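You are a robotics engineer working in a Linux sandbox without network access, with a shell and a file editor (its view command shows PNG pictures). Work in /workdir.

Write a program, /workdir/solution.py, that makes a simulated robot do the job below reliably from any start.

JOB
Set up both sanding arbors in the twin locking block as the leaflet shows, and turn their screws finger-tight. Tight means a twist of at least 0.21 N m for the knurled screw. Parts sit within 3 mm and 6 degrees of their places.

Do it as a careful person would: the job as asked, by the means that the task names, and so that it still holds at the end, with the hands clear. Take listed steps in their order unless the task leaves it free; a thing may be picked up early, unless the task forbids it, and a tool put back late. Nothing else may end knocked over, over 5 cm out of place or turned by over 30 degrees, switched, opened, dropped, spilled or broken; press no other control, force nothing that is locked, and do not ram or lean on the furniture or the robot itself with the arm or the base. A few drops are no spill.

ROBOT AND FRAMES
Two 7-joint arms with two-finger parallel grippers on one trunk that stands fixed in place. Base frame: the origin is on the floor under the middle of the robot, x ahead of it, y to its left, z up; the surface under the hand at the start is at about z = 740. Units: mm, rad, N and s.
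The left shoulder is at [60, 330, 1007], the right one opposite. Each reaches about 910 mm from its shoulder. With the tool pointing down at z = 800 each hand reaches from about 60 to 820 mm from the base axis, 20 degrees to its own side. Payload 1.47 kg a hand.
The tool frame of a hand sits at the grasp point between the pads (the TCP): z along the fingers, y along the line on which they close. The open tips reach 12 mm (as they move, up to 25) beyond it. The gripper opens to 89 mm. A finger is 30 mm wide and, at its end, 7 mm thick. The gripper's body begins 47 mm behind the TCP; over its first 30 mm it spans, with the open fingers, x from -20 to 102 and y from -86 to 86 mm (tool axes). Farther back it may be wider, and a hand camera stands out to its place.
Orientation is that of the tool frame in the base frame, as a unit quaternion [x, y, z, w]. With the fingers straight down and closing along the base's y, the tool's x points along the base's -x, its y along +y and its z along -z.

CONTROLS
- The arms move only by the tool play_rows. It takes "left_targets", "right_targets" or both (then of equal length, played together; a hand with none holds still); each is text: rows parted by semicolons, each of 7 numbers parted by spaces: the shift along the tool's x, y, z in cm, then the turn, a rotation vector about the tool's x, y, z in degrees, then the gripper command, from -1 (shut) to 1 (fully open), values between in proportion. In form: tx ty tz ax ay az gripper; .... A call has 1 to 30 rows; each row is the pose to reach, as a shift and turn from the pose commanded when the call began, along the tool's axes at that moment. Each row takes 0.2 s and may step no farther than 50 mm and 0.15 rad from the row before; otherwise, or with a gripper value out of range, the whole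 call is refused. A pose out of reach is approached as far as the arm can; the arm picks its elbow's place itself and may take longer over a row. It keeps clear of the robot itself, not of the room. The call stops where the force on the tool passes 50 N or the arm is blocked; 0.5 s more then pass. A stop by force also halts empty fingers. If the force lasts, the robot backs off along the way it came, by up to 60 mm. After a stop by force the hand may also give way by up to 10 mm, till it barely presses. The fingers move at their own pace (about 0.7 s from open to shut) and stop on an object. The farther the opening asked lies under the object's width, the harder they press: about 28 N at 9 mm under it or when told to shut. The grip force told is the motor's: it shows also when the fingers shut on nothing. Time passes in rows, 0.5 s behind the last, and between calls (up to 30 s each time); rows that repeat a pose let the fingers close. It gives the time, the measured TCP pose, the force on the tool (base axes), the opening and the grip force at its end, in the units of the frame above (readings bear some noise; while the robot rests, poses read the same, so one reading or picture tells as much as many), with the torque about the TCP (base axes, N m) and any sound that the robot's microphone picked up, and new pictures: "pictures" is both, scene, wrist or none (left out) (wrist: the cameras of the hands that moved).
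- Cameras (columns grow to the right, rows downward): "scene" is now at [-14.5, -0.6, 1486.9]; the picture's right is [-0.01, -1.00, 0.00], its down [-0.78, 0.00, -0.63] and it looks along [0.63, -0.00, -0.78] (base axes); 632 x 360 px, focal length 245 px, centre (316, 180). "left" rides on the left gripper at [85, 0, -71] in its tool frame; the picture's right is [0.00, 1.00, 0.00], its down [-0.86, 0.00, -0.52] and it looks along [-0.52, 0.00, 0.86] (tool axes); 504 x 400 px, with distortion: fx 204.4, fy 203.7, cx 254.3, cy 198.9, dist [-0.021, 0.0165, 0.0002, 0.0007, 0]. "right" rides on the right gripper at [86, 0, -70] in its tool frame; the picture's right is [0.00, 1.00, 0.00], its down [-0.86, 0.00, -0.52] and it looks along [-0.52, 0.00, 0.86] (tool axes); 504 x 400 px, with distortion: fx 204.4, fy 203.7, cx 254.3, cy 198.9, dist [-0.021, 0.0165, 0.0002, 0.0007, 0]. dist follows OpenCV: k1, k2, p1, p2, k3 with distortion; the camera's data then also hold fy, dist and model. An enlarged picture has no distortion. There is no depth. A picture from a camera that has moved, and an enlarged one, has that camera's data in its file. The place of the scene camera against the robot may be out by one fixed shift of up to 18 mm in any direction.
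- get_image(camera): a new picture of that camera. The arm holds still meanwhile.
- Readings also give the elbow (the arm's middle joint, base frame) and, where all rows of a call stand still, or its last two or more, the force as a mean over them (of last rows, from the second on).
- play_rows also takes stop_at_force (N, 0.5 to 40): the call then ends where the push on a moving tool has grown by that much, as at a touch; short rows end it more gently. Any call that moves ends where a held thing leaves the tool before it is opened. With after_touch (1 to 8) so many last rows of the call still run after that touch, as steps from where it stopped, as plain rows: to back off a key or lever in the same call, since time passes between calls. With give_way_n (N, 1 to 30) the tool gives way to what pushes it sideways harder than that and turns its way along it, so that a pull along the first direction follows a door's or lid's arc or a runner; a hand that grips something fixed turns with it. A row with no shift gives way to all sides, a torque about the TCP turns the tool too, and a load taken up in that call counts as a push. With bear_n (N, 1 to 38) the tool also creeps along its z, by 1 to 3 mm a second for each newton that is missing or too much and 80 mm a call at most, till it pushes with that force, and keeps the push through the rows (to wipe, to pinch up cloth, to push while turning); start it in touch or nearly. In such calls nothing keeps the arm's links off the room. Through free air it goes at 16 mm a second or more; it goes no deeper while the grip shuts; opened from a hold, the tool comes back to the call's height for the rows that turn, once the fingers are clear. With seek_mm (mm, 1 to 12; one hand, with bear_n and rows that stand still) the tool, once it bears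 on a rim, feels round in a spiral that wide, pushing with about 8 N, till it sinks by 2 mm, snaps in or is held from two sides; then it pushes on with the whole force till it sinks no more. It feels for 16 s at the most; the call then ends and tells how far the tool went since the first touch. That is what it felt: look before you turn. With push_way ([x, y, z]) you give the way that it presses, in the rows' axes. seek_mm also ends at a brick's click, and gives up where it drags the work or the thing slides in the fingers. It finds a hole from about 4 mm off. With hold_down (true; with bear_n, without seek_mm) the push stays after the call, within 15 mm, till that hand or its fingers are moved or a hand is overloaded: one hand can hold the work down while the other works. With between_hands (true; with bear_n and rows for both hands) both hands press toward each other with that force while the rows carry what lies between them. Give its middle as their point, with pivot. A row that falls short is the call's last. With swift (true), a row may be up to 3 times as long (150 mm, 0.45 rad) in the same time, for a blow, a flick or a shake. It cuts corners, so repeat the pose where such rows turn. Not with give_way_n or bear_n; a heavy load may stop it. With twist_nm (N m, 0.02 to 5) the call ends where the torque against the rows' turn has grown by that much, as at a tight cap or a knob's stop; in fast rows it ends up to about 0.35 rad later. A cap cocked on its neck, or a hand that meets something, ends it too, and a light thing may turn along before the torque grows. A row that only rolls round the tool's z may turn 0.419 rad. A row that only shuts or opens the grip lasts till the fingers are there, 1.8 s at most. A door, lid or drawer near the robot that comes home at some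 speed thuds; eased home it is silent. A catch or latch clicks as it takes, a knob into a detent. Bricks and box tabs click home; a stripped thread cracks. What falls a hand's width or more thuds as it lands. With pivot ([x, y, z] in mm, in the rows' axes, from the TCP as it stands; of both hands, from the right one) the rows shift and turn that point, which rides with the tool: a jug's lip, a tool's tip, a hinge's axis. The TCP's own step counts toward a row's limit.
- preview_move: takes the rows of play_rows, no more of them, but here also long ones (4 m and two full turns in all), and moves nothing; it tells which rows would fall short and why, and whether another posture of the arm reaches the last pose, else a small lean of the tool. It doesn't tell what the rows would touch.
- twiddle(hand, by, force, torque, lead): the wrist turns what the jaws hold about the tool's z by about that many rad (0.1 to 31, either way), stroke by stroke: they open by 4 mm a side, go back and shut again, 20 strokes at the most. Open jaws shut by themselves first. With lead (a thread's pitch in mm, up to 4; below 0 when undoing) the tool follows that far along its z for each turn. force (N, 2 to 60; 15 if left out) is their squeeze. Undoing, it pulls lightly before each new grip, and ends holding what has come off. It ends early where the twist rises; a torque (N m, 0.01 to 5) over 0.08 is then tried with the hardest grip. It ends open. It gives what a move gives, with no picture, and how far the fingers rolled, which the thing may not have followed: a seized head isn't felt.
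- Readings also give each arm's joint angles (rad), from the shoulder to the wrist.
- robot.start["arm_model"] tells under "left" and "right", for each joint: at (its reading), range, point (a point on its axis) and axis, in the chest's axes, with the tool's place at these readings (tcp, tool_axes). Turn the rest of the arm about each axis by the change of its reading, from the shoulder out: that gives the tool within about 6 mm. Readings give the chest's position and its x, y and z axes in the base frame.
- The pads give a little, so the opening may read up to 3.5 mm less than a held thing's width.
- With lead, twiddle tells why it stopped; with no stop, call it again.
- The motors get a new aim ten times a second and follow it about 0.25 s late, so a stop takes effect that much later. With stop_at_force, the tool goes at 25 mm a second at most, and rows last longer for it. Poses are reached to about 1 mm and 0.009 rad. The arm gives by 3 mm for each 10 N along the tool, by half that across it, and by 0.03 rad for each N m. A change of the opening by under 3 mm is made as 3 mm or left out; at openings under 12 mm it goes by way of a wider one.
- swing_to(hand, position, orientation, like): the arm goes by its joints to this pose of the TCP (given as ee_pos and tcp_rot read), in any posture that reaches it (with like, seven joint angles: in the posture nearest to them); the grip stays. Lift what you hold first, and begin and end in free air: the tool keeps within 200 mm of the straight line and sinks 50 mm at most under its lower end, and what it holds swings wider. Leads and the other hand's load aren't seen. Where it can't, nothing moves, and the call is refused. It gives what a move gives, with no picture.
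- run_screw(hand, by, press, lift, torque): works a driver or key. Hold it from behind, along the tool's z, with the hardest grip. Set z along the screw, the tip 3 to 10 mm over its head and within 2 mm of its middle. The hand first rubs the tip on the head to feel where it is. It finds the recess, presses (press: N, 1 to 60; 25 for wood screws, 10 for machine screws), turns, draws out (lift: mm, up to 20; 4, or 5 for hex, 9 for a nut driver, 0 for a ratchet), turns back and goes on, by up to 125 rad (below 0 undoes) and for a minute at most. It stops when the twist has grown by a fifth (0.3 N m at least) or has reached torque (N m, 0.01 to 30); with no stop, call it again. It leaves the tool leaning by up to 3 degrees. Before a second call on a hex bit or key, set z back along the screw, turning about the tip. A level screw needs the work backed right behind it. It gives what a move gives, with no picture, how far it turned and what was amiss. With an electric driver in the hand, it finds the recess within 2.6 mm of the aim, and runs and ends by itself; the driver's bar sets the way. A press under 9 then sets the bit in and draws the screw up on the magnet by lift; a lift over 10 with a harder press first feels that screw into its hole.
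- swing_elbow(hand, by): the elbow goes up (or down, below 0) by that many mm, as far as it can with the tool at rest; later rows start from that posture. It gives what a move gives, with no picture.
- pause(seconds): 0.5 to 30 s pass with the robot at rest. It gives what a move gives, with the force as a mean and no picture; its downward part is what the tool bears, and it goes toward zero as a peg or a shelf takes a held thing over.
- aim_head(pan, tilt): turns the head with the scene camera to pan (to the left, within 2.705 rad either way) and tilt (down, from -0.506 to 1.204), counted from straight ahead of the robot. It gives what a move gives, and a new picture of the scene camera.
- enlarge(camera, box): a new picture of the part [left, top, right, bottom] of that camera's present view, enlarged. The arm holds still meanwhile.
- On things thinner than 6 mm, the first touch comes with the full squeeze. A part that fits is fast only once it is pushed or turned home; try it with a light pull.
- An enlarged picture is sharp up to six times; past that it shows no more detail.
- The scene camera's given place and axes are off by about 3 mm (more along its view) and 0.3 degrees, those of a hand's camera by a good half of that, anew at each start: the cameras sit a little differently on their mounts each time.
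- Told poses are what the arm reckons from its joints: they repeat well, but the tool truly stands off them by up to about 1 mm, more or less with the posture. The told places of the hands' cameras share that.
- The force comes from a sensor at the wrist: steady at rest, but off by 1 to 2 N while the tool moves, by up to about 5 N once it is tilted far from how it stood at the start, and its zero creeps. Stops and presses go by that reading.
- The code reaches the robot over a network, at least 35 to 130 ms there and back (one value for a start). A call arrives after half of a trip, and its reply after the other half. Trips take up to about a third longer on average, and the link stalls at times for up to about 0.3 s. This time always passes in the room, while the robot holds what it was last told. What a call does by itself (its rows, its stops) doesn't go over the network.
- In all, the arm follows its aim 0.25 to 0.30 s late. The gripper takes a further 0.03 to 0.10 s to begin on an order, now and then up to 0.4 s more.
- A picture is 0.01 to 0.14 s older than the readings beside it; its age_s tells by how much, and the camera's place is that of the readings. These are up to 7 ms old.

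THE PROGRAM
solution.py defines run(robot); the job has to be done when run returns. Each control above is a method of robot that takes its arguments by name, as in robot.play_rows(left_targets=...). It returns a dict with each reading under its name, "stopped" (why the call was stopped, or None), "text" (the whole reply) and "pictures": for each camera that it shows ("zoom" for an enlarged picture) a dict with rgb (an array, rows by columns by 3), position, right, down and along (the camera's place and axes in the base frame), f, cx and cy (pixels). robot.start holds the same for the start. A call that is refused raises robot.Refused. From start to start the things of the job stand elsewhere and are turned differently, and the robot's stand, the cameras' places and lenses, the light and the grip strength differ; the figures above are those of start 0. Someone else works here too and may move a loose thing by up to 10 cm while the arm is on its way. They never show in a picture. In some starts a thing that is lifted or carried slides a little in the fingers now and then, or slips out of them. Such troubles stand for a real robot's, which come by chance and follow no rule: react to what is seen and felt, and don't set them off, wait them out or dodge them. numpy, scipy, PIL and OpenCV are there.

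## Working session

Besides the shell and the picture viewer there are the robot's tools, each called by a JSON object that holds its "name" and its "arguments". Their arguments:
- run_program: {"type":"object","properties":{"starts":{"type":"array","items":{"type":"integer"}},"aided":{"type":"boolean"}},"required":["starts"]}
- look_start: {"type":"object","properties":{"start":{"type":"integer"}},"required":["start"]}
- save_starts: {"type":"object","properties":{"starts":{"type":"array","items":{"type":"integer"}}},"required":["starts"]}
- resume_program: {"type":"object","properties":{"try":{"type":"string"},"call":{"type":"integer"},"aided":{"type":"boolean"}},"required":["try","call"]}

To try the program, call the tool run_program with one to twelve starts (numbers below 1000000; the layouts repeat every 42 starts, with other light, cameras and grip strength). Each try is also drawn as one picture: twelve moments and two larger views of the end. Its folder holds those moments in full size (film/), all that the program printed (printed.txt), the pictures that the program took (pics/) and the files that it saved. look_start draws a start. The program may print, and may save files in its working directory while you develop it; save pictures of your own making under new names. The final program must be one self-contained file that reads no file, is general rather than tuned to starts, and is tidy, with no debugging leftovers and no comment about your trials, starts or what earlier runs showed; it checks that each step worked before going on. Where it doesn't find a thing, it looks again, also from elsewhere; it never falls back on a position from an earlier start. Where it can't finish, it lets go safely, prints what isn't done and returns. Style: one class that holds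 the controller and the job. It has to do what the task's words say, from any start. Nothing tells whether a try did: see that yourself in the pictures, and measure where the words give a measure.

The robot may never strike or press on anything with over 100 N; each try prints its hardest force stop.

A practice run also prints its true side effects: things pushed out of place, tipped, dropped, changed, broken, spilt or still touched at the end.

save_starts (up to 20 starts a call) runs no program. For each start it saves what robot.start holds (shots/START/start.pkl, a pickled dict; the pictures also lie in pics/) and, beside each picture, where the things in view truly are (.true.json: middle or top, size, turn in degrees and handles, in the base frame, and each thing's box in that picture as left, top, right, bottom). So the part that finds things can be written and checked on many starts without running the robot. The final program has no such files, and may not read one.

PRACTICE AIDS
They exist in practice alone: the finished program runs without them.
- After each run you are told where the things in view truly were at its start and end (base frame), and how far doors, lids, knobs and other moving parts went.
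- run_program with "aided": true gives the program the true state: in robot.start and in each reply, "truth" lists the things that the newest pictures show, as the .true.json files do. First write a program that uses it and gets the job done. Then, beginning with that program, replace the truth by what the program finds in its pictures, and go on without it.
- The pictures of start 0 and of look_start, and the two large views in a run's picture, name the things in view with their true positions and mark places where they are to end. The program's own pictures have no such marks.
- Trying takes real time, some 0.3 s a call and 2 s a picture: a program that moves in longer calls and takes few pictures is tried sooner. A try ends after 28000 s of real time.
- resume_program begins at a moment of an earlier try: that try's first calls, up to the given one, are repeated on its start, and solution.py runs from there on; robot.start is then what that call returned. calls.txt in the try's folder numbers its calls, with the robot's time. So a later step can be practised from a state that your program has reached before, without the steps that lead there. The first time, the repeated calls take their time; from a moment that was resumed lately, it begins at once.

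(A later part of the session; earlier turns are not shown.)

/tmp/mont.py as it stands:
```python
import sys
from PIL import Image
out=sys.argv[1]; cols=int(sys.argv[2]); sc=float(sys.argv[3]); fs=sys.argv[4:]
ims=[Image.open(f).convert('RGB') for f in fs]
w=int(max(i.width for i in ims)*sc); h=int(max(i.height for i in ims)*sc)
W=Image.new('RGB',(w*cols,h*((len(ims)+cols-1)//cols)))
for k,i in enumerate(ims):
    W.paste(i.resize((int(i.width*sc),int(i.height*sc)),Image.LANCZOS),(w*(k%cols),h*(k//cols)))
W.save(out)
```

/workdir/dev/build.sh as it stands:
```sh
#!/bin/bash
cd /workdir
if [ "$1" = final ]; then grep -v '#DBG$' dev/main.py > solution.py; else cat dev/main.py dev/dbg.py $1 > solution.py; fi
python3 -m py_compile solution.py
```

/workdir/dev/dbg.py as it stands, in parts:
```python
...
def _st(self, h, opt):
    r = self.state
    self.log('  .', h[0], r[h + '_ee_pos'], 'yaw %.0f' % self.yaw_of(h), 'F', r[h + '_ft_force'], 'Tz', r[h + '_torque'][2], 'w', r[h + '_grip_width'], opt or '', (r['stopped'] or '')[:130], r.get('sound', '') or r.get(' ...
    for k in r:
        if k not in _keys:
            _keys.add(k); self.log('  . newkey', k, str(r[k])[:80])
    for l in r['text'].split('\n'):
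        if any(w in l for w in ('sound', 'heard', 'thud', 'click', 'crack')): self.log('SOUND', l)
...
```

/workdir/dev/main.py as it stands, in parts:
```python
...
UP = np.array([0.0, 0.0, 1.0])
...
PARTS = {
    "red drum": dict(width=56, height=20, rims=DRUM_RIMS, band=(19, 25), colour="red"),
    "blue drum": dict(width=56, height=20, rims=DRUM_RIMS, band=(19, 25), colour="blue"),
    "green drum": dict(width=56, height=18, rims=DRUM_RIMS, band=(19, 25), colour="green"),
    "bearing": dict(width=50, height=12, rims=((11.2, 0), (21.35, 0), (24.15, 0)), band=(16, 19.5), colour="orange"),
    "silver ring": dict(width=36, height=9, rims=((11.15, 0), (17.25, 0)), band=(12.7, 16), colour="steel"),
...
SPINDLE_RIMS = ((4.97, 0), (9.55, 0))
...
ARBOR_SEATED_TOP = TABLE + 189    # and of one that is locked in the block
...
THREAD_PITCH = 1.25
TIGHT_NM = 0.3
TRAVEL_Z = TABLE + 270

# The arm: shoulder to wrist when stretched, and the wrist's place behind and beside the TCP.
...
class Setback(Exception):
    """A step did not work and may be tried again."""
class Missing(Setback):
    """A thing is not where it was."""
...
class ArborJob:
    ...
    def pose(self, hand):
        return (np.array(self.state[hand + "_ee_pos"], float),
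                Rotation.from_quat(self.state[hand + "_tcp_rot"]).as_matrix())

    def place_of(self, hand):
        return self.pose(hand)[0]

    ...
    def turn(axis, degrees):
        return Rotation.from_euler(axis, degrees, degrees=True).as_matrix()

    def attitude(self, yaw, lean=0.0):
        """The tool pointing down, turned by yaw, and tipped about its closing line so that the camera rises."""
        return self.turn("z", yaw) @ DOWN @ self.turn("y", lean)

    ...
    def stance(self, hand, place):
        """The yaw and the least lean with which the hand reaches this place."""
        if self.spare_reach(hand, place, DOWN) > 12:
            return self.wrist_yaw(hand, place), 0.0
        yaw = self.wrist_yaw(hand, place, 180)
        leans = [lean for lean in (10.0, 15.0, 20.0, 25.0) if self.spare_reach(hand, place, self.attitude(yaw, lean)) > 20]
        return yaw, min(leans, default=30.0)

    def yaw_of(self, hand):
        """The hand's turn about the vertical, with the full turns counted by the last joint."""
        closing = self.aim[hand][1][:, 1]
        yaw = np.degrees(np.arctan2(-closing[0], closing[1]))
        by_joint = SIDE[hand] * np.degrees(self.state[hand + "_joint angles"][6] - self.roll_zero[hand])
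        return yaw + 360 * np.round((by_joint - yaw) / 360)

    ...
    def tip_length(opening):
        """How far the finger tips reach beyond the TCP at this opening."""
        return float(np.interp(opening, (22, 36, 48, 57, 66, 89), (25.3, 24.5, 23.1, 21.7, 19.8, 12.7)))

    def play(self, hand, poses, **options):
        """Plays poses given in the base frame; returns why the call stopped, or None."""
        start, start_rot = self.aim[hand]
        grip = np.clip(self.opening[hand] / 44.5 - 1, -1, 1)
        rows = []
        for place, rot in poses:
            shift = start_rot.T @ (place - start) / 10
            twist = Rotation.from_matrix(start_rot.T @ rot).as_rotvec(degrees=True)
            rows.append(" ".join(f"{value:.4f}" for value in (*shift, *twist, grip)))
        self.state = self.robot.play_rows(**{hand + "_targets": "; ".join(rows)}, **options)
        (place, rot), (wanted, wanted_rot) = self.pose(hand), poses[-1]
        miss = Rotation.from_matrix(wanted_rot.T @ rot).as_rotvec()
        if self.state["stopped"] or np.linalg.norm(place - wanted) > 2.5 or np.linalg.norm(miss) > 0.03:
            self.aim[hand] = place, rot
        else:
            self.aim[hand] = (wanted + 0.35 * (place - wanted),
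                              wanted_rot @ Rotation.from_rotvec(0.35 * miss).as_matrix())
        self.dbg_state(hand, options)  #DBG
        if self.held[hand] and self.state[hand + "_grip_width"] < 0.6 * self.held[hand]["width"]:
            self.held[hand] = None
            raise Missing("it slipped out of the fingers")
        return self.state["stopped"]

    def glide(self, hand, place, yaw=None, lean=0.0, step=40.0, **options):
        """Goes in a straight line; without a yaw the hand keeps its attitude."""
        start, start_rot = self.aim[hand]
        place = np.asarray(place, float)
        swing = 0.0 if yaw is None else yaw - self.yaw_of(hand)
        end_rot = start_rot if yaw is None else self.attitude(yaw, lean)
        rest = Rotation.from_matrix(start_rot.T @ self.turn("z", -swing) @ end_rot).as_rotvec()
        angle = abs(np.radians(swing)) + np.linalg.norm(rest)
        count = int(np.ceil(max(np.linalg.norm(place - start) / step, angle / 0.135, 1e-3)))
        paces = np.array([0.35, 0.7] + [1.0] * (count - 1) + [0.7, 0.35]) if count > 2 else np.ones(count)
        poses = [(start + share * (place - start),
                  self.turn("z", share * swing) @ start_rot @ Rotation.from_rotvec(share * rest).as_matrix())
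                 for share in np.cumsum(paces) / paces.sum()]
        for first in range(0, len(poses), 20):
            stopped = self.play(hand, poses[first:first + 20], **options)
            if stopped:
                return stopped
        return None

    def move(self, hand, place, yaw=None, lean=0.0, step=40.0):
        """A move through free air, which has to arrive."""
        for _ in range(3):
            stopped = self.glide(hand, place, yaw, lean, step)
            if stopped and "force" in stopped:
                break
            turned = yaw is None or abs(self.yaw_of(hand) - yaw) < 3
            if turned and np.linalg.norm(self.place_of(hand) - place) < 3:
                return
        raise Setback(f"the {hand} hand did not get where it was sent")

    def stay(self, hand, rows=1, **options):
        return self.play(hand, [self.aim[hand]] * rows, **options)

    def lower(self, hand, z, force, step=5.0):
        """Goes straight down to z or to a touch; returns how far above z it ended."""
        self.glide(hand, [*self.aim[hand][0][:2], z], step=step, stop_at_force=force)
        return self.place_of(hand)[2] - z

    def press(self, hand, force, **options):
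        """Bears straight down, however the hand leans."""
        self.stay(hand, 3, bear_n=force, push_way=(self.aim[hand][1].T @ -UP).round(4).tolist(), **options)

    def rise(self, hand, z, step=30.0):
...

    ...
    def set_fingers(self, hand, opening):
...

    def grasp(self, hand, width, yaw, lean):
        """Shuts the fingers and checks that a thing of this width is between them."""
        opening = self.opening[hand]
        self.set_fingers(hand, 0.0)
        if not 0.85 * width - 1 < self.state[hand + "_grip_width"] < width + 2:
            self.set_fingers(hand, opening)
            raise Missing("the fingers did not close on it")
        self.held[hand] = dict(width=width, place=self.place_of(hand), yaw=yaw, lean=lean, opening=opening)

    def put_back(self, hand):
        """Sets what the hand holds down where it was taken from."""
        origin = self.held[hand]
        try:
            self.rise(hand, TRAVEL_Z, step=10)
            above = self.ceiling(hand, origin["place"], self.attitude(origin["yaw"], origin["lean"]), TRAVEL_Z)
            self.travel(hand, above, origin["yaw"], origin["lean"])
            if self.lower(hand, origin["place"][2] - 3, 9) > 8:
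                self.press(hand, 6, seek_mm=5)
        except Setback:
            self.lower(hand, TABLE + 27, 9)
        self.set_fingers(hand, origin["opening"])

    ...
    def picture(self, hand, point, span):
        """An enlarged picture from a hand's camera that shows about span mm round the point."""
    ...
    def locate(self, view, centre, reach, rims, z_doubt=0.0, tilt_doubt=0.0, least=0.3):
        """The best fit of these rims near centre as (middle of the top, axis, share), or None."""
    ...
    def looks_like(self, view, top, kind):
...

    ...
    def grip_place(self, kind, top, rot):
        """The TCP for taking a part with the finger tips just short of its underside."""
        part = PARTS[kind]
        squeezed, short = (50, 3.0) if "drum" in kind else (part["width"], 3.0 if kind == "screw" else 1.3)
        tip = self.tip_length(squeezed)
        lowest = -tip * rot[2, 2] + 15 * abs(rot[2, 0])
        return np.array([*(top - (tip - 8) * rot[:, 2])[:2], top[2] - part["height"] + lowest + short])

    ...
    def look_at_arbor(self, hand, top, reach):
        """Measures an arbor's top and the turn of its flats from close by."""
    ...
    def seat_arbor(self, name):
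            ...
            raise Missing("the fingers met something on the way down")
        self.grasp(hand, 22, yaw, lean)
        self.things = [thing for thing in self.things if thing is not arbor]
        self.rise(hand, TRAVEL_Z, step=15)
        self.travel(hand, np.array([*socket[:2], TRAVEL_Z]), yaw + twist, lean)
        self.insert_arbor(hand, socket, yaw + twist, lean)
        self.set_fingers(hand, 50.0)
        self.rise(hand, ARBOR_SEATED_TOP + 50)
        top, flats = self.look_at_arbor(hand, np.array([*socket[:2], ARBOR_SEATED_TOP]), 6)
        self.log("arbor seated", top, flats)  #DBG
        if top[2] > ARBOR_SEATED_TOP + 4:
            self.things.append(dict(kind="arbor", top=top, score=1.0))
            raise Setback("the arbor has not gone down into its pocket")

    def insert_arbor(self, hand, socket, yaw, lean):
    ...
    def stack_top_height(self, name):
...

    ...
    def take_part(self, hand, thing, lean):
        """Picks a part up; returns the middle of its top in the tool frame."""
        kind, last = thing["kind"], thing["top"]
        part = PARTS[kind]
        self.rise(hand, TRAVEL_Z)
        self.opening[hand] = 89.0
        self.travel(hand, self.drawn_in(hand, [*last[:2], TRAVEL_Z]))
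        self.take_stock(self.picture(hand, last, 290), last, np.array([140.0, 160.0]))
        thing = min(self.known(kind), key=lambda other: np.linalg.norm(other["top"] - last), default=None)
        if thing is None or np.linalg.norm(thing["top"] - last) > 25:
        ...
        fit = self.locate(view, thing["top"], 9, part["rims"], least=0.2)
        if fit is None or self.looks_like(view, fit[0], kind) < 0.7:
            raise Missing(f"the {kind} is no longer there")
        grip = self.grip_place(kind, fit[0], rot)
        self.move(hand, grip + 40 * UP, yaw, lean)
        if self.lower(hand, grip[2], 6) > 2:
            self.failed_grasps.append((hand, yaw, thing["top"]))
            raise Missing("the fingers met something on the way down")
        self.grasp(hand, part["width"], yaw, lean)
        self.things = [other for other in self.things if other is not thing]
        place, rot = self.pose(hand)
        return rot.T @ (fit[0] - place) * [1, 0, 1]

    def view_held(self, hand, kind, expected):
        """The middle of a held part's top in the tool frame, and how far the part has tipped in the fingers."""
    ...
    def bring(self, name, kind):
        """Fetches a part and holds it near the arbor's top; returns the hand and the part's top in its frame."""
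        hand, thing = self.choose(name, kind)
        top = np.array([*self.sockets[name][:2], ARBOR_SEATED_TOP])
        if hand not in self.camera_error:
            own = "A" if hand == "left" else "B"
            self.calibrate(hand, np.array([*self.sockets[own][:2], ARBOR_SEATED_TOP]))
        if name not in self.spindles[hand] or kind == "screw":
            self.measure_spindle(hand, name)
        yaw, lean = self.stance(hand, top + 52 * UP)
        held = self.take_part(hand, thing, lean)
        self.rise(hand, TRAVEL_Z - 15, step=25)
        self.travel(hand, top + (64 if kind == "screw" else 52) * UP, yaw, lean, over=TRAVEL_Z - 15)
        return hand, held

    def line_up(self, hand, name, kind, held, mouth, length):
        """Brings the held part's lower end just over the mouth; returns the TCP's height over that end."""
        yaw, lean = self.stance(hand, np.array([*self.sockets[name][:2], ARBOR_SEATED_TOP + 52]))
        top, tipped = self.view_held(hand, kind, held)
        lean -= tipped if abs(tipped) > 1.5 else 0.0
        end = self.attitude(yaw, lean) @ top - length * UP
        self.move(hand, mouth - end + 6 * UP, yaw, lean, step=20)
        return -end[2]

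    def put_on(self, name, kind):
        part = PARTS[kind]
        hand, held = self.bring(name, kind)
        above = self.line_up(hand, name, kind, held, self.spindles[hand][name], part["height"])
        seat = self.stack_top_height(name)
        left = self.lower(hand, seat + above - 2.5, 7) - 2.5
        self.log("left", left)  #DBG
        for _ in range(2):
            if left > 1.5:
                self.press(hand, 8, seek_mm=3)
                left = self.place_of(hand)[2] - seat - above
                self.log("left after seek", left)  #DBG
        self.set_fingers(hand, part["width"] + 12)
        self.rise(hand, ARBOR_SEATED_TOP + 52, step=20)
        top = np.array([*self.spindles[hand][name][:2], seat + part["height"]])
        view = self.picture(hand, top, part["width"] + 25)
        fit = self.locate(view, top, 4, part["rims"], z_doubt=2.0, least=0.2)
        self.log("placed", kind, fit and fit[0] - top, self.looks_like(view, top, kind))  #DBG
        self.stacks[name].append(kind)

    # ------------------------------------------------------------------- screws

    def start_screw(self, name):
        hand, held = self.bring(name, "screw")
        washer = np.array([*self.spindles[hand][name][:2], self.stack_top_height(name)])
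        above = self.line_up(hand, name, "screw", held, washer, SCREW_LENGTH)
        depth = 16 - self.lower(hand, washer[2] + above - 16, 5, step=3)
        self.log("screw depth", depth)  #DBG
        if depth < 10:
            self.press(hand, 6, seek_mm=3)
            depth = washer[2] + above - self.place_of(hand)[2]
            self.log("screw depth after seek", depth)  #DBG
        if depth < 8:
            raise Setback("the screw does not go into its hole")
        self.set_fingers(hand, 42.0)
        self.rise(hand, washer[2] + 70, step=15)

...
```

```bash
cd /workdir && grep -v '^\[[0-9]*\]   \.' runs/010_start4/log.txt | grep '^\[' | grep -v '\] locate\|\] stock' | cut -c1-250 | head -120; echo; tail -n 12 runs/010_start18/log.txt | cut -c1-220
```

```text
[16] === STEP B arbor
[47] calib left [-3.41  0.05  1.85] [-0.1  -0.15  0.  ] [499.27 244.94 921.09] [-0.3  0.1  0.2  0.4 -0.3  0.8 -0.8 -0.  -0.3  0.6  0.  -0.9 -0.4  0.5  0.  -1.7  0.   0.9 -0.4 -0.7  0.   0.2]
[64] flats (12.356549871075032, 5.972277652705229, array([499.89, 244.79, 920.82]))
[64] carry 99.04 12.0 -12.23
[81] arbor in hand [-0.34  0.92 26.49] [-0.   -0.02  1.  ]
[89] arbor left -0.01
[98] flats (0.29953854582288386, 3.986251209423026, array([601.45, -83.99, 926.6 ]))
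[98] arbor seated [601.45 -83.99 926.6 ] 0.3
[98] === STEP A arbor
[102] flats (37.298558471915726, 2.9173470177591283, array([588.36, 263.25, 920.44]))
[105] flats (35.064499175987834, 4.871472965302085, array([587.24, 262.99, 921.84]))
[105] carry 22.76 0.0 -34.93
[119] arbor in hand [ 0.65  0.18 25.26] [-0.01  0.    1.  ]
[126] arbor left -0.04
[133] flats (1.5843075235540027, 2.6173801732197077, array([600.16,  49.5 , 927.55]))
[136] flats (0.810577636044485, 2.331685104362021, array([600.36,  50.76, 927.33]))
[136] arbor seated [600.16  49.5  927.55] 1.58
[136] === STEP A black ring
[158] calib right [ 2.09  0.33 -0.55] [-0.03 -0.11 -0.  ] [598.87 -82.82 928.97] [ 0.4  0.2  1.3 -0.9 -0.4 -0.1 -0.2  0.3  0.   0.1 -0.5  0.1 -0.1  0.2 -0.1  1.   0.2 -0.3 -0.1 -0.5 -0.  -0.1]
[165] spindle right A [598.02  49.57 929.  ]
[168] plan black ring right 12.0 9.85 0.0 50
[188] held black ring expected [ 0.13  0.   10.7 ] seen [ 0.21  0.5  10.84] tilt -0.05 0.49
[194] left 0.36
[199] placed black ring [-0.62 -0.89  1.23] 0.71
[199] === STEP A bearing
[209] spindle left A [598.64  49.67 929.  ]
[213] plan bearing left 11.5 14.14 0.0 64
[233] held bearing expected [ 0.83  0.   11.4 ] seen [ 1.77  0.33 10.65] tilt -0.26 0.92
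[238] left 1.25
[243] placed bearing [-0.24 -0.25  1.73] 0.75
[243] === STEP B silver ring
[254] spindle right B [598.76 -82.82 929.  ]
[257] plan silver ring right 12.0 1.56 0.0 50
[278] held silver ring expected [-0.06  0.   17.  ] seen [ 0.93  0.43 15.6 ] tilt -0.55 0.9
[281] left 57.2
[286] left after seek 1.7
[304] left after seek 0.7
[308] placed silver ring [-2.02  0.83  3.69] 0.71
[308] === STEP B blue drum
[312] plan blue drum right 12.0 2.66 0.0 70
[332] held blue drum expected [ 0.4 -0.   6.9] seen [-7.42  0.41 13.68] tilt -6.23 0.94
[335] left 44.39
[352] left after seek 42.79
[369] left after seek 43.09
[371] SOUND heard: thud
[373] placed blue drum None 0.0
[373] === STEP A silver ring
[381] plan silver ring left 12.0 -17.6 0.0 50
[400] held silver ring expected [ 0.56 -0.   17.1 ] seen [ 1.5   0.37 16.07] tilt 0.07 0.87
[405] left 1.63
[422] left after seek 0.33
[427] placed silver ring [-0.53 -0.71  1.84] 0.83
[427] === STEP A red drum
[430] plan red drum right 12.0 -18.49 0.0 70
[456] held red drum expected [-0.31 -0.    6.3 ] seen [-7.95  0.45 13.13] tilt -5.74 0.94
[459] left 17.54
[476] left after seek 17.84
[493] left after seek 17.64
[496] SOUND heard: thud
[497] placed red drum [ 2.79 -0.1  -1.33] 0.0
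[497] === STEP B silver ring
[500] plan silver ring right 12.0 19.57 0.0 50
[520] held silver ring expected [ 0.35 -0.   16.7 ] seen [ 1.73  0.44 15.19] tilt 0.25 0.92
[523] left 28.91
[540] left after seek 25.21
[557] left after seek 25.21
[561] placed silver ring [-1.45  0.84  6.15] 0.42
[561] === STEP B green drum
[565] plan green drum right 10.88 -64.33 0.0 70
[587] held green drum expected [ 0.38 -0.    9.  ] seen [-8.1   0.38 15.79] tilt -5.85 0.94
[590] left 21.87
[595] left after seek 14.37
[612] left after seek 13.87
[614] SOUND heard: thud
[616] placed green drum [-3.    0.34  5.19] 0.0
[616] === STEP A washer
[625] plan washer left 11.88 -12.87 0.0 48
[644] held washer expected [ 0.29 -0.   15.8 ] seen [ 1.21  0.32 14.67] tilt -0.11 0.96
[648] left -0.07
[650] placed washer [-0.43 -0.85  0.38] 1.0
[650] === STEP B washer

[59] locate [ 647.41 -131.64 1036.17] -> (array([ 646.93, -130.93, 1036.98]), array([-0.,  0.,  1.]), 0.8533876873552799) [0.66, 0.62, 0.59]
[59] arbor in hand [-0.48  0.71 26.81] [-0.  0.  1.]
[60]   . l [648.2, -133.6, 1004.0] yaw 115 F [0.4, 0.8, -5.7] Tz -0.03 w 22.0   
[65]   . l [648.5, -133.2, 916.5] yaw 115 F [0.5, 0.9, -6.1] Tz -0.05 w 22.0 {'stop_at_force': 12}  
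[67]   . l [648.1, -134.1, 902.7] yaw 115 F [-0.8, 0.0, 1.4] Tz -0.04 w 22.0 {'stop_at_force': 12}  
[67] arbor left 0.51
[69]   . l [648.0, -133.9, 901.4] yaw 115 F [0.7, 0.7, 0.4] Tz -0.05 w 49.6   
[71]   . l [648.3, -133.4, 975.4] yaw 115 F [0.2, 0.8, 0.7] Tz -0.03 w 49.6   
[72]   . l [647.5, -135.0, 978.2] yaw 115 F [0.7, 0.8, -0.1] Tz -0.05 w 49.6   
[74]   . l [632.2, -124.0, 977.5] yaw 82 F [0.5, 0.8, 0.2] Tz -0.01 w 59.6   
[74]   . newkey left hand out of reach, approached as far as the arm can row 7 (row 7: the arm is stretched; short by 1.0 mm and 0.07 rad)
[78]   . l [360.8, 401.3, 1081.4] yaw 33 F [0.1, 0.0, 0.1] Tz 0.01 w 59.6   
```

```bash
cd /workdir && awk '/STEP B blue drum/,/STEP A silver/' runs/010_start4/log.txt | cut -c1-200; ls runs/010_start4/pics/*zoom.png | sed -n '41,46p'
```

```text
[308] === STEP B blue drum
[310]   . r [597.9, -80.9, 1009.6] yaw 3 F [0.1, 0.8, -0.6] Tz 0.0 w 48.1   
[312]   . r [423.9, -178.2, 1010.4] yaw 3 F [-0.1, 0.8, -0.5] Tz 0.01 w 88.9   
[312]   . pic 42 right
[312] stock [('blue drum', [425.0, -178.0], 0.99), ('red drum', [439.0, -320.0], 0.99), ('silver ring', [419.0, -33.0], 0.99), ('washer', [495.0, -21.0], 0.39)]
[312] plan blue drum right 12.0 2.66 0.0 70
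[314]   . r [425.8, -177.7, 991.0] yaw 3 F [0.2, 0.6, -0.4] Tz 0.0 w 69.9   
[316]   . r [425.1, -178.2, 865.8] yaw 3 F [0.0, 0.7, -0.5] Tz 0.0 w 69.9   
[319]   . r [424.8, -178.3, 813.9] yaw 3 F [-0.3, 0.7, -0.8] Tz 0.01 w 69.9 {'stop_at_force': 8}  
[319]   . pic 43 right
[319] locate [ 425.  -177.6  760. ] -> (array([ 424.6 , -177.57,  760.  ]), array([-0., -0.,  1.]), 0.8333333333333334) [0.92]
[320]   . r [425.0, -178.1, 806.3] yaw 3 F [0.0, 0.6, -0.4] Tz 0.0 w 69.9   
[323]   . r [424.9, -177.3, 766.2] yaw 3 F [0.0, 0.7, -0.3] Tz 0.0 w 69.9 {'stop_at_force': 6}  
[325]   . r [425.0, -177.3, 766.9] yaw 3 F [-0.9, 0.1, 3.3] Tz 0.0 w 49.9   
[328]   . r [423.8, -178.0, 994.6] yaw 3 F [0.2, 0.6, -1.0] Tz -0.01 w 49.9   
[330]   . r [599.4, -82.3, 994.1] yaw 5 F [0.3, 1.0, -1.3] Tz 0.0 w 49.9   
[331]   . r [598.8, -82.5, 982.3] yaw 5 F [0.2, 0.8, -0.8] Tz 0.0 w 49.9   
[332]   . r [598.6, -82.7, 981.5] yaw 5 F [0.2, 0.7, -1.0] Tz 0.0 w 49.7   
[332]   . pic 44 right
[332] locate [598.2  -82.94 974.26] -> (array([605.97, -81.88, 967.49]), array([-0.11, -0.01,  0.99]), 0.9375) [0.71, 0.68, 0.62]
[332] held blue drum expected [ 0.4 -0.   6.9] seen [-7.42  0.41 13.68] tilt -6.23 0.94
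[333]   . r [592.1, -83.6, 969.2] yaw 5 F [-0.3, 1.0, -1.3] Tz 0.02 w 49.7   
[335]   . r [593.4, -83.7, 957.3] yaw 5 F [0.2, 0.6, 0.2] Tz 0.01 w 49.9 {'stop_at_force': 7} stopped in row 5 (right hand): the force on the tool changed by as much as was asked; the commanded pose n
[335] left 44.39
[352]   . r [593.2, -83.3, 955.7] yaw 4 F [1.1, 0.2, 7.6] Tz 0.0 w 49.9 {'bear_n': 8, 'push_way': [-0.1061, 0.0036, 0.9944], 'seek_mm': 3}  
[352] left after seek 42.79
[369]   . r [592.3, -83.6, 956.0] yaw 4 F [3.5, 0.5, 6.2] Tz 0.03 w 49.9 {'bear_n': 8, 'push_way': [-0.0998, 0.0049, 0.995], 'seek_mm': 3}  
[369] left after seek 43.09
[371]   . r [592.1, -83.6, 955.8] yaw 4 F [0.3, 0.9, -0.4] Tz 0.01 w 68.1   thud
[371]   . newkey heard thud
[371] SOUND heard: thud
[372]   . r [589.1, -83.5, 974.1] yaw 5 F [0.3, 0.6, -0.7] Tz 0.0 w 68.1   
[373]   . r [592.1, -84.0, 980.6] yaw 5 F [0.0, 1.0, -0.4] Tz 0.01 w 68.1   
[373]   . pic 45 right
[373] locate [598.76 -82.82 898.5 ] -> None []
[373] placed blue drum None 0.0
[373] === STEP A silver ring
runs/010_start4/pics/209_zoom.png
runs/010_start4/pics/212_zoom.png
runs/010_start4/pics/216_zoom.png
runs/010_start4/pics/225_zoom.png
runs/010_start4/pics/235_zoom.png
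runs/010_start4/pics/239_zoom.png
```

```bash
cd /workdir && ls runs/010_start4/pics/*zoom.png | sed -n '39,45p' > /tmp/l.txt; python3 /tmp/mont.py /tmp/m.png 3 0.8 $(sed -n '1,2p;5,7p' /tmp/l.txt)
```

```text
(no output)
```

View /tmp/m.png

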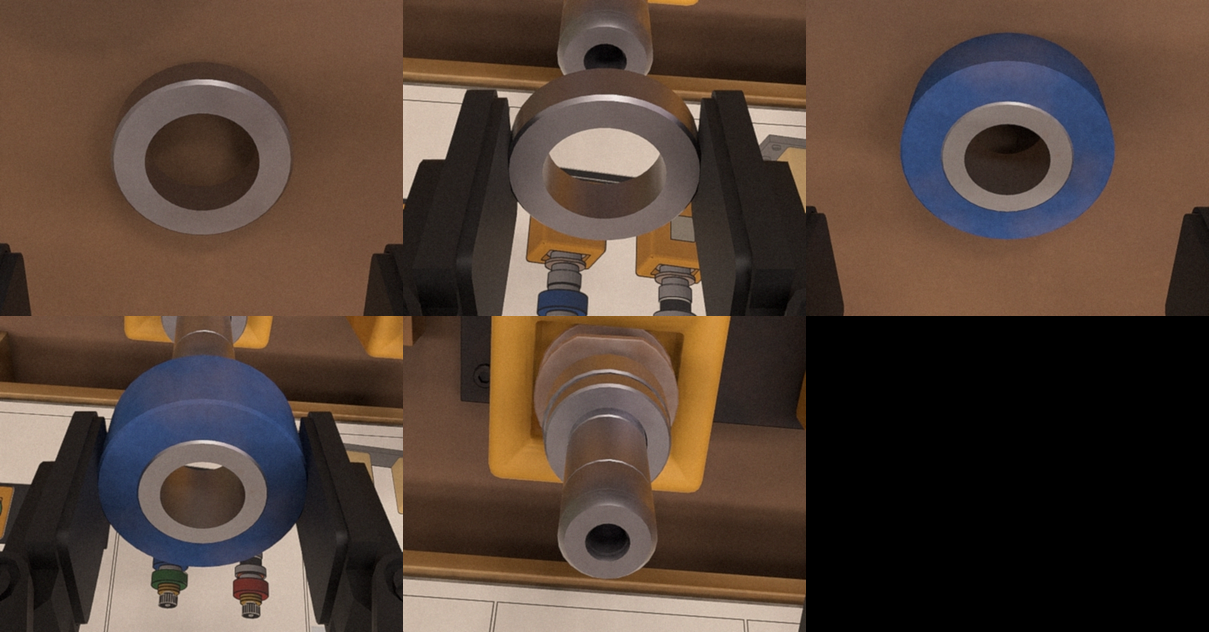

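```bash
cd /workdir
python3 - <<'E'
s=open('dev/main.py').read()
def sub(a,b,new):
    global s
    i=s.index(a); j=s.index(b,i) if b else len(s)
    s=s[:i]+new+s[j:]
def rep(a,b):
    global s
    assert a in s,a
    s=s.replace(a,b)
sub('    def glide','    def move','''    def line_of_poses(self, hand, place, yaw, lean, step):
        start, start_rot = self.aim[hand]
        swing = 0.0 if yaw is None else yaw - self.yaw_of(hand)
        end_rot = start_rot if yaw is None else self.attitude(yaw, lean)
        rest = Rotation.from_matrix(start_rot.T @ self.turn("z", -swing) @ end_rot).as_rotvec()
        angle = abs(np.radians(swing)) + np.linalg.norm(rest)
        count = int(np.ceil(max(np.linalg.norm(place - start) / step, angle / 0.135, 1e-3)))
        paces = np.array([0.35, 0.7] + [1.0] * (count - 1) + [0.7, 0.35]) if count > 2 else np.ones(count)
        return [(start + share * (place - start),
                 self.turn("z", share * swing) @ start_rot @ Rotation.from_rotvec(share * rest).as_matrix())
                for share in np.cumsum(paces) / paces.sum()]

    def glide(self, hand, place, yaw=None, lean=0.0, step=40.0, **options):
        """Goes in a straight line; without a yaw the hand keeps its attitude."""
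        for _ in range(5):
            poses = self.line_of_poses(hand, np.asarray(place, float), yaw, lean, step)
            stopped = self.play(hand, poses if len(poses) <= 30 else poses[:24], **options)
            if stopped or len(poses) <= 30:
                break
        return stopped

''')
sub('    def grasp(','    def put_back','''    def grasp(self, hand, width, yaw, lean, soft=False):
        """Shuts the fingers and checks that a thing of this width is between them; a soft one is held lightly."""
        opening = self.opening[hand]
        self.set_fingers(hand, width - SOFT_SQUEEZE if soft else 0.0)
        self.log("grasp", width, self.state[hand + "_grip_width"], self.state[hand + "_gripper_force"])  #DBG
        self.held[hand] = dict(width=width, place=self.place_of(hand), yaw=yaw, lean=lean, opening=opening)
        if not self.holds(hand) or self.state[hand + "_grip_width"] > width + 2:
            self.set_fingers(hand, opening)
            raise Missing("the fingers did not close on it")

    def holds(self, hand):
        return (self.state[hand + "_grip_width"] > 0.85 * self.held[hand]["width"] - 1
                and self.state[hand + "_gripper_force"] > 1.5)

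''')
rep('''self.held[hand] and self.state[hand + "_grip_width"] < 0.6 * self.held[hand]["width"]:''','''self.held[hand] and not self.holds(hand):''')
rep("TIGHT_NM = 0.3\n","TIGHT_NM = 0.3\nSOFT_SQUEEZE = 3.5\n")
rep('''squeezed, short = (50, 3.0) if "drum" in kind else (part["width"], 3.0 if kind == "screw" else 1.3)
        tip = self.tip_length(squeezed)''','''short = 3.0 if part["height"] > 15 else 1.3
        tip = self.tip_length(part["width"])''')
rep('''        top, flats = self.look_at_arbor(hand, np.array([*socket[:2], ARBOR_SEATED_TOP]), 6)
        self.log("arbor seated", top, flats)  #DBG
        if top[2] > ARBOR_SEATED_TOP + 4:
            self.things.append(dict(kind="arbor", top=top, score=1.0))
            raise Setback("the arbor has not gone down into its pocket")
''','''        top = np.array([*socket[:2], ARBOR_SEATED_TOP])
        self.stay(hand)
        fit = self.locate(self.picture(hand, top, 48), top, 6, SPINDLE_RIMS, z_doubt=4.0, least=0.5)
        self.log("arbor seated", fit and fit[0] - top)  #DBG
        if fit is None:
            raise Missing("the arbor does not stand in its socket")
        if fit[0][2] > ARBOR_SEATED_TOP + 4:
            self.things.append(dict(kind="arbor", top=fit[0], score=1.0))
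            raise Setback("the arbor has not gone down into its pocket")
''')
rep('''        self.grasp(hand, part["width"], yaw, lean)
        self.things = [other for other in self.things if other is not thing]
        place, rot = self.pose(hand)
        return rot.T @ (fit[0] - place) * [1, 0, 1]
''','''        self.grasp(hand, part["width"], yaw, lean, soft="drum" in kind)
        self.things = [other for other in self.things if other is not thing]
        place, rot = self.pose(hand)
        top = rot.T @ (fit[0] - place) * [1, 0, 1]
        seen, tipped = self.view_held(hand, kind, top)
        self.held[hand].update(seen=seen, bias=(seen - top) * [1, 0, 1], tipped=tipped)
''')
rep('''"""Picks a part up; returns the middle of its top in the tool frame."""''','''"""Picks a part up, and notes how it looks in the fingers while it still stands on its place."""''')
rep('''        held = self.take_part(hand, thing, lean)
''','''        self.take_part(hand, thing, lean)
''')
rep('''        return hand, held
''','''        return hand
''')
rep('''; returns the hand and the part's top in its frame."""''','''; returns the hand that has it."""''')
rep('''hand, held = self.bring''','''hand = self.bring''')
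sub('    def line_up','    # ------------------------------------------------------------------- screws','''    def line_up(self, hand, name, kind, mouth, length):
        """Brings the held part's lower end just over the mouth; returns the TCP's height over that end."""
        held = self.held[hand]
        yaw, lean = self.stance(hand, np.array([*self.sockets[name][:2], ARBOR_SEATED_TOP + 52]))
        seen, tipped = self.view_held(hand, kind, held["seen"])
        tipped -= held["tipped"]
        self.log("moved in hand", seen - held["seen"], tipped)  #DBG
        if np.linalg.norm(seen - held["seen"]) < 0.8 and abs(tipped) < 1.5:
            seen, tipped = held["seen"], 0.0
        end = self.attitude(yaw, lean - tipped) @ (seen - held["bias"]) - length * UP
        self.move(hand, mouth - end + 7 * UP, yaw, lean - tipped, step=20)
        self.aim[hand] = mouth - end + 7 * UP, self.aim[hand][1]
        return -end[2]

    def put_on(self, name, kind):
        part = PARTS[kind]
        hand = self.bring(name, kind)
        above = self.line_up(hand, name, kind, self.spindles[hand][name], part["height"])
        seat = self.stack_top_height(name)
        left = self.lower(hand, seat + above - 2, 7) - 2
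        self.log("left", left)  #DBG
        for options in (dict(give_way_n=2), dict(seek_mm=3), dict(give_way_n=2)):
            if left > 1.5:
                self.press(hand, 8, **options)
                left = self.place_of(hand)[2] - seat - above
                self.log("left after", options, left)  #DBG
        if left > 2.5 and seat + left > ARBOR_SEATED_TOP - 6:
            raise Setback(f"the {kind} does not go onto the spindle")
        self.set_fingers(hand, part["width"] + 12)
        self.rise(hand, ARBOR_SEATED_TOP + 52, step=20)
        top = np.array([*self.spindles[hand][name][:2], seat + part["height"]])
        view = self.picture(hand, top, part["width"] + 25)
        fit = self.locate(view, top, 4, part["rims"], least=0.2)
        self.log("placed", kind, fit and fit[0] - top, fit and fit[2], self.looks_like(view, top, kind))  #DBG
        self.stacks[name].append(kind)

''')
rep('''self.line_up(hand, name, "screw", held, washer''','''self.line_up(hand, name, "screw", washer''')
rep('''        self.aim[hand] = mouth - end + 7 * UP, self.aim[hand][1]
''','')
rep('''        self.move(hand, mouth - end + 7 * UP, yaw, lean - tipped, step=20)
        return -end[2]''','''        self.move(hand, mouth - end + 7 * UP, yaw, lean - tipped, step=20)
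        self.log("landed off", self.place_of(hand) - (mouth - end + 7 * UP))  #DBG
        return -end[2]''')
open('dev/main.py','w').write(s)
d=open('dev/dbg.py').read()
d=d.replace("'w', r[h + '_grip_width'],","'w', r[h + '_grip_width'], r[h + '_gripper_force'],").replace("str(r[k])[:80])","str(r[k])[:80].replace('\\n', ' '))")
open('dev/dbg.py','w').write(d)
E
cat > dev/lg.sh <<'E'
#!/bin/bash
# short log of a run
grep -v '^\[[0-9]*\]   \.' /workdir/runs/$1/log.txt | grep '^\[' | grep -v "\] locate\|\] stock\|\] flats\|\] plan\|\] held\|\] spindle\|\] carry${2:+\\|$2}" | cut -c1-${3:-170}
E
chmod +x dev/lg.sh; dev/build.sh
```

```text
(no output)
```

{"name": "run_program", "arguments": {"starts": [4,18]}}

```text
start 4: the program ran to its end; ended at 1171 s after 648 calls; force stops 0; side effects: none; picture: runs/011_start4/film.png
truly, at the start (base frame, mm): long arbor middle [499.0, 245.0, 835.0], turned -78.0 degrees; black distance ring middle [491.0, -82.0, 747.0], turned 108.0 degrees; guide bearing middle [437.0, 145.0, 746.0], turned 87.0 degrees; silver distance ring middle [496.0, -158.0, 744.0], turned 68.0 degrees; red sanding drum middle [438.0, -320.0, 750.0], turned 59.0 degrees; cup washer middle [512.0, 106.0, 745.0], turned 57.0 degrees; long arbor middle [587.0, 263.0, 835.0], turned -53.0 degrees; silver distance ring middle [437.0, 37.0, 744.0], turned 62.0 degrees; blue sanding drum middle [424.0, -178.0, 750.0], turned 101.0 degrees; silver distance ring middle [418.0, -33.0, 744.0], turned 110.0 degrees; green polishing drum middle [571.0, -324.0, 749.0], turned 80.0 degrees; cup washer middle [498.0, -12.0, 745.0], turned 99.0 degrees; knurled screw middle [593.0, -189.0, 764.0], turned 90.0 degrees; knurled screw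 middle [593.0, -249.0, 764.0], turned 90.0 degrees; screw stand middle [593.0, -219.0, 753.0], turned -90.0 degrees; arbor stand middle [543.0, 254.0, 780.0], turned -78.0 degrees
truly, at the end (base frame, mm): long arbor middle [599.0, -83.0, 843.0], turned -89.0 degrees; black distance ring middle [598.0, 50.0, 877.0], turned 117.0 degrees; guide bearing middle [598.0, 50.0, 901.0], turned 68.0 degrees; silver distance ring middle [599.0, -82.0, 874.0], turned 72.0 degrees; red sanding drum middle [598.0, 50.0, 926.0], turned 25.0 degrees; cup washer middle [512.0, 106.0, 745.0], turned 57.0 degrees; long arbor middle [598.0, 50.0, 843.0], turned -87.0 degrees; silver distance ring middle [598.0, 50.0, 912.0], turned 64.0 degrees; blue sanding drum middle [599.0, -83.0, 889.0], turned 104.0 degrees; silver distance ring middle [599.0, -83.0, 903.0], turned 95.0 degrees; green polishing drum middle [599.0, -83.0, 917.0], turned 149.0 degrees; cup washer middle [501.0, -11.0, 745.0], turned 98.0 degrees; knurled screw middle [593.0, -189.0, 764.0], turned 90.0 degrees; knurled screw middle [593.0, -249.0, 764.0], turned 90.0 degrees; brown mailer left inner wall middle [349.0, -527.0, 742.0], turned to 0.0 degrees (shut 90.0, open 0.0); left sprung finger middle [537.0, 620.0, 849.0], turned to -0.0 degrees (shut 0.0, open 16.0)
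truly, parts that move: brown mailer left inner wall turns from 90 (shut) to 0 (open) degrees: 0 at the start, 0 to 0 on the way, 0 at the end; brown mailer left wall top turns from 90 (shut) to 0 (open) degrees: 0 at the start, 0 to 0 on the way, -0 at the end; left sprung finger turns from 0 (shut) to 16 (open) degrees: -0 at the start, -0 to -0 on the way, -0 at the end; brown mailer left lid wing turns from 90 (shut) to 0 (open) degrees: 0 at the start, 0 to 0 on the way, 0 at the end
Stopped: washer for A: the washer does not go onto the spindle. Not done: washer on A, washer on B, screw on A, tightening on A, screw on B, tightening on B

start 18: the program ran to its end; ended at 167 s after 128 calls; force stops 0; side effects: none; picture: runs/011_start18/film.png
truly, at the start (base frame, mm): long arbor middle [498.0, 213.0, 835.0], turned -81.0 degrees; black distance ring middle [569.0, -138.0, 747.0], turned 88.0 degrees; guide bearing middle [495.0, 86.0, 746.0], turned 112.0 degrees; silver distance ring middle [499.0, -167.0, 744.0], turned 103.0 degrees; red sanding drum middle [524.0, -389.0, 750.0], turned 90.0 degrees; cup washer middle [605.0, 106.0, 745.0], turned 89.0 degrees; long arbor middle [587.0, 228.0, 835.0], turned -56.0 degrees; silver distance ring middle [467.0, -10.0, 744.0], turned 117.0 degrees; blue sanding drum middle [482.0, -245.0, 750.0], turned 103.0 degrees; silver distance ring middle [558.0, 5.0, 744.0], turned 76.0 degrees; green polishing drum middle [588.0, -263.0, 749.0], turned 99.0 degrees; cup washer middle [553.0, -67.0, 745.0], turned 124.0 degrees; knurled screw middle [711.0, -278.0, 764.0], turned 94.0 degrees; knurled screw middle [715.0, -338.0, 764.0], turned 94.0 degrees; arbor stand middle [542.0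, 221.0, 780.0], turned -81.0 degrees; scrap tray middle [568.0, 423.0, 755.0], turned -90.0 degrees
truly, at the end (base frame, mm): long arbor middle [648.0, 0.0, 843.0], turned -88.0 degrees; black distance ring middle [569.0, -138.0, 747.0], turned 88.0 degrees; guide bearing middle [495.0, 86.0, 746.0], turned 112.0 degrees; silver distance ring middle [499.0, -167.0, 744.0], turned 103.0 degrees; red sanding drum middle [524.0, -389.0, 750.0], turned 90.0 degrees; cup washer middle [605.0, 106.0, 745.0], turned 89.0 degrees; long arbor middle [648.0, -133.0, 843.0], turned -93.0 degrees; silver distance ring middle [467.0, -10.0, 744.0], turned 117.0 degrees; blue sanding drum middle [482.0, -245.0, 750.0], turned 103.0 degrees; silver distance ring middle [558.0, 5.0, 744.0], turned 76.0 degrees; green polishing drum middle [588.0, -263.0, 749.0], turned 99.0 degrees; cup washer middle [553.0, -67.0, 745.0], turned 124.0 degrees; knurled screw middle [711.0, -278.0, 764.0], turned 94.0 degrees; knurled screw middle [715.0, -338.0, 764.0], turned 94.0 degrees; left sprung finger middle [587.0, 570.0, 849.0], turned to -0.0 degrees (shut 0.0, open 16.0); brown mailer left inner wall middle [398.0, -574.0, 741.0], turned to 0.0 degrees (shut 90.0, open 0.0)
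truly, parts that move: left sprung finger turns from 0 (shut) to 16 (open) degrees: -0 at the start, -0 to -0 on the way, -0 at the end; brown mailer left inner wall turns from 90 (shut) to 0 (open) degrees: 0 at the start, 0 to 0 on the way, 0 at the end
Stopped: black ring for A: the right hand did not get where it was sent. Not done: black ring on A, bearing on A, silver ring on B, blue drum on B, silver ring on A, red drum on A, silver ring on B, green drum on B, washer on A, washer on B, screw on A, tightening on A, screw on B, tightening on B
```

```bash
cd /workdir; dev/lg.sh 011_start4
```

```text
[16] === STEP B arbor
[47] calib left [-3.36  0.11  1.94] [-0.07 -0.15 -0.  ] [499.19 244.94 921.09] [-0.   0.3  0.3 -0.3 -0.3  0.3  0.  -0.2  0.1 -0.2  0.1 -0.6 -0.1  0.4 -0.3 -1.7  0.1  1.  
[75] grasp 22 21.6 28.2
[81] arbor in hand [-0.26  0.04 26.76] [-0. -0.  1.]
[88] arbor left 0.06
[93] arbor seated [-0.03 -0.45 -0.15]
[93] === STEP A arbor
[107] grasp 22 21.6 28.0
[113] arbor in hand [-0.63  0.23 27.35] [-0.01  0.    1.  ]
[120] arbor left 0.15
[125] arbor seated [0.72 0.08 0.04]
[125] === STEP A black ring
[147] calib right [ 1.92  0.56 -0.82] [-0.01 -0.03 -0.01] [599.1  -82.45 928.96] [ 0.4  0.2  0.8 -0.8 -0.1 -0.2 -0.3 -0.1  0.2  0.2 -0.5  0.1 -0.1  0.3 -0.4  1.   0.3 -0.
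[170] grasp 36 35.6 27.8
[179] moved in hand [-0.29  0.03  0.44] -0.42
[180] landed off [-0.36  0.13 -0.1 ]
[184] left 0.5
[188] placed black ring [ 0.32 -0.03  0.  ] 0.38 0.71
[188] === STEP A bearing
[218] grasp 50 48.9 27.6
[226] moved in hand [ 0.15 -0.01 -0.16] 0.32
[228] landed off [0.6  0.14 0.3 ]
[230] left 23.1
[231] left after {'give_way_n': 2} 23.1
[248] left after {'seek_mm': 3} 20.5
[250] left after {'give_way_n': 2} 20.4
[254] placed bearing None None 0.29
[254] === STEP B silver ring
[281] grasp 36 35.6 27.7
[289] moved in hand [ 0.1  -0.02 -0.01] 0.07
[290] landed off [0.27 0.21 0.2 ]
[294] left 0.4
[298] placed silver ring [0.02 0.34 0.  ] 0.39 0.71
[298] === STEP B blue drum
[314] grasp 56 53.6 5.4
[322] moved in hand [-0.   -0.02  0.03] -0.0
[324] landed off [-0.23  0.18 -0.3 ]
[327] left 0.2
[331] placed blue drum [-1.22  0.32  0.  ] 0.29 0.79
[331] === STEP A silver ring
[352] grasp 36 35.1 27.8
[361] moved in hand [ 0.08 -0.03 -0.07] 0.34
[362] landed off [ 0.26  0.   -0.  ]
[364] left 20.5
[365] left after {'give_way_n': 2} 20.5
[382] left after {'seek_mm': 3} 18.4
[383] left after {'give_way_n': 2} 18.4
[387] placed silver ring None None 0.46
[387] === STEP A red drum
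[403] grasp 56 53.6 2.4
[417] moved in hand [-0.01  0.04  0.06] -0.05
[419] landed off [-0.22  0.17  0.7 ]
[421] left 12.7
[422] left after {'give_way_n': 2} 6.7
[426] SETBACK Missing('it slipped out of the fingers')
[437] SOUND heard: thud, thud
[437] === STEP A red drum
[457] grasp 56 53.3 7.0
[458] SETBACK Missing('it slipped out of the fingers')
[466] SOUND heard: thud
[466] === STEP A red drum
[538] grasp 56 53.6 2.3
[551] moved in hand [ 0.02 -0.02  0.02] -0.01
[552] landed off [ 0.08 -0.16  1.  ]
[555] left 10.6
[556] left after {'give_way_n': 2} 6.7
[559] left after {'seek_mm': 3} -11.0
[563] placed red drum None None 0.62
[563] === STEP B silver ring
[579] grasp 36 35.9 27.7
[588] moved in hand [ 0.1   0.   -0.04] -0.23
[589] landed off [-0.36  0.16 -0.3 ]
[592] left 0.3
[595] placed silver ring [-1.3  -0.33  0.  ] 0.24 0.88
[595] === STEP B green drum
[613] grasp 56 54.3 6.3
[623] moved in hand [-0.05  0.05  0.14] -0.24
[624] landed off [ 0.14 -0.39 -0.4 ]
[627] left 0.3
[630] placed green drum [0.67 0.08 0.  ] 0.32 1.0
[630] === STEP A washer
[651] grasp 34 33.5 27.8
[659] moved in hand [ 0.04 -0.02  0.1 ] -0.03
[662] SETBACK Setback('the left hand did not get where it was sent')
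[691] === STEP A washer
[713] grasp 34 32.8 28.1
[721] moved in hand [ 0.05 -0.04  0.11] 0.07
[723] SETBACK Setback('the left hand did not get where it was sent')
[752] === STEP A washer
[774] grasp 34 32.8 27.6
[782] moved in hand [ 0.03 -0.02  0.11] -0.08
[785] SETBACK Setback('the left hand did not get where it was sent')
[814] === STEP A washer
[835] grasp 34 32.8 27.6
[843] moved in hand [ 0.05 -0.04  0.05] 0.23
[846] SETBACK Setback('the left hand did not get where it was sent')
[875] === STEP A washer
[896] grasp 34 32.8 28.4
[905] moved in hand [-0.02  0.02  0.1 ] 0.44
[907] SETBACK Setback('the left hand did not get where it was sent')
[937] === STEP A washer
[959] grasp 34 32.8 27.9
[967] moved in hand [ 0.01 -0.02  0.09] 0.27
[969] SETBACK Setback('the left hand did not get where it was sent')
[999] === STEP A washer
[1021] grasp 34 32.8 27.9
[1029] moved in hand [ 0.04 -0.01  0.07] 0.36
[1032] landed off [ 1.23 -0.39  1.6 ]
[1034] left 12.6
[1035] left after {'give_way_n': 2} 12.9
[1052] left after {'seek_mm': 3} 12.2
[1053] left after {'give_way_n': 2} 11.7
[1053] SETBACK Setback('the washer does not go onto the spindle')
[1081] === STEP A washer
[1103] grasp 34 32.8 27.6
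[1111] moved in hand [-0.01 -0.04  0.1 ] 0.23
[1112] landed off [ 0.24 -0.58  1.8 ]
[1113] left 12.4
[1115] left after {'give_way_n': 2} 12.3
[1132] left after {'seek_mm': 3} 10.0
[1133] left after {'give_way_n': 2} 10.0
[1133] SETBACK Setback('the washer does not go onto the spindle')
```

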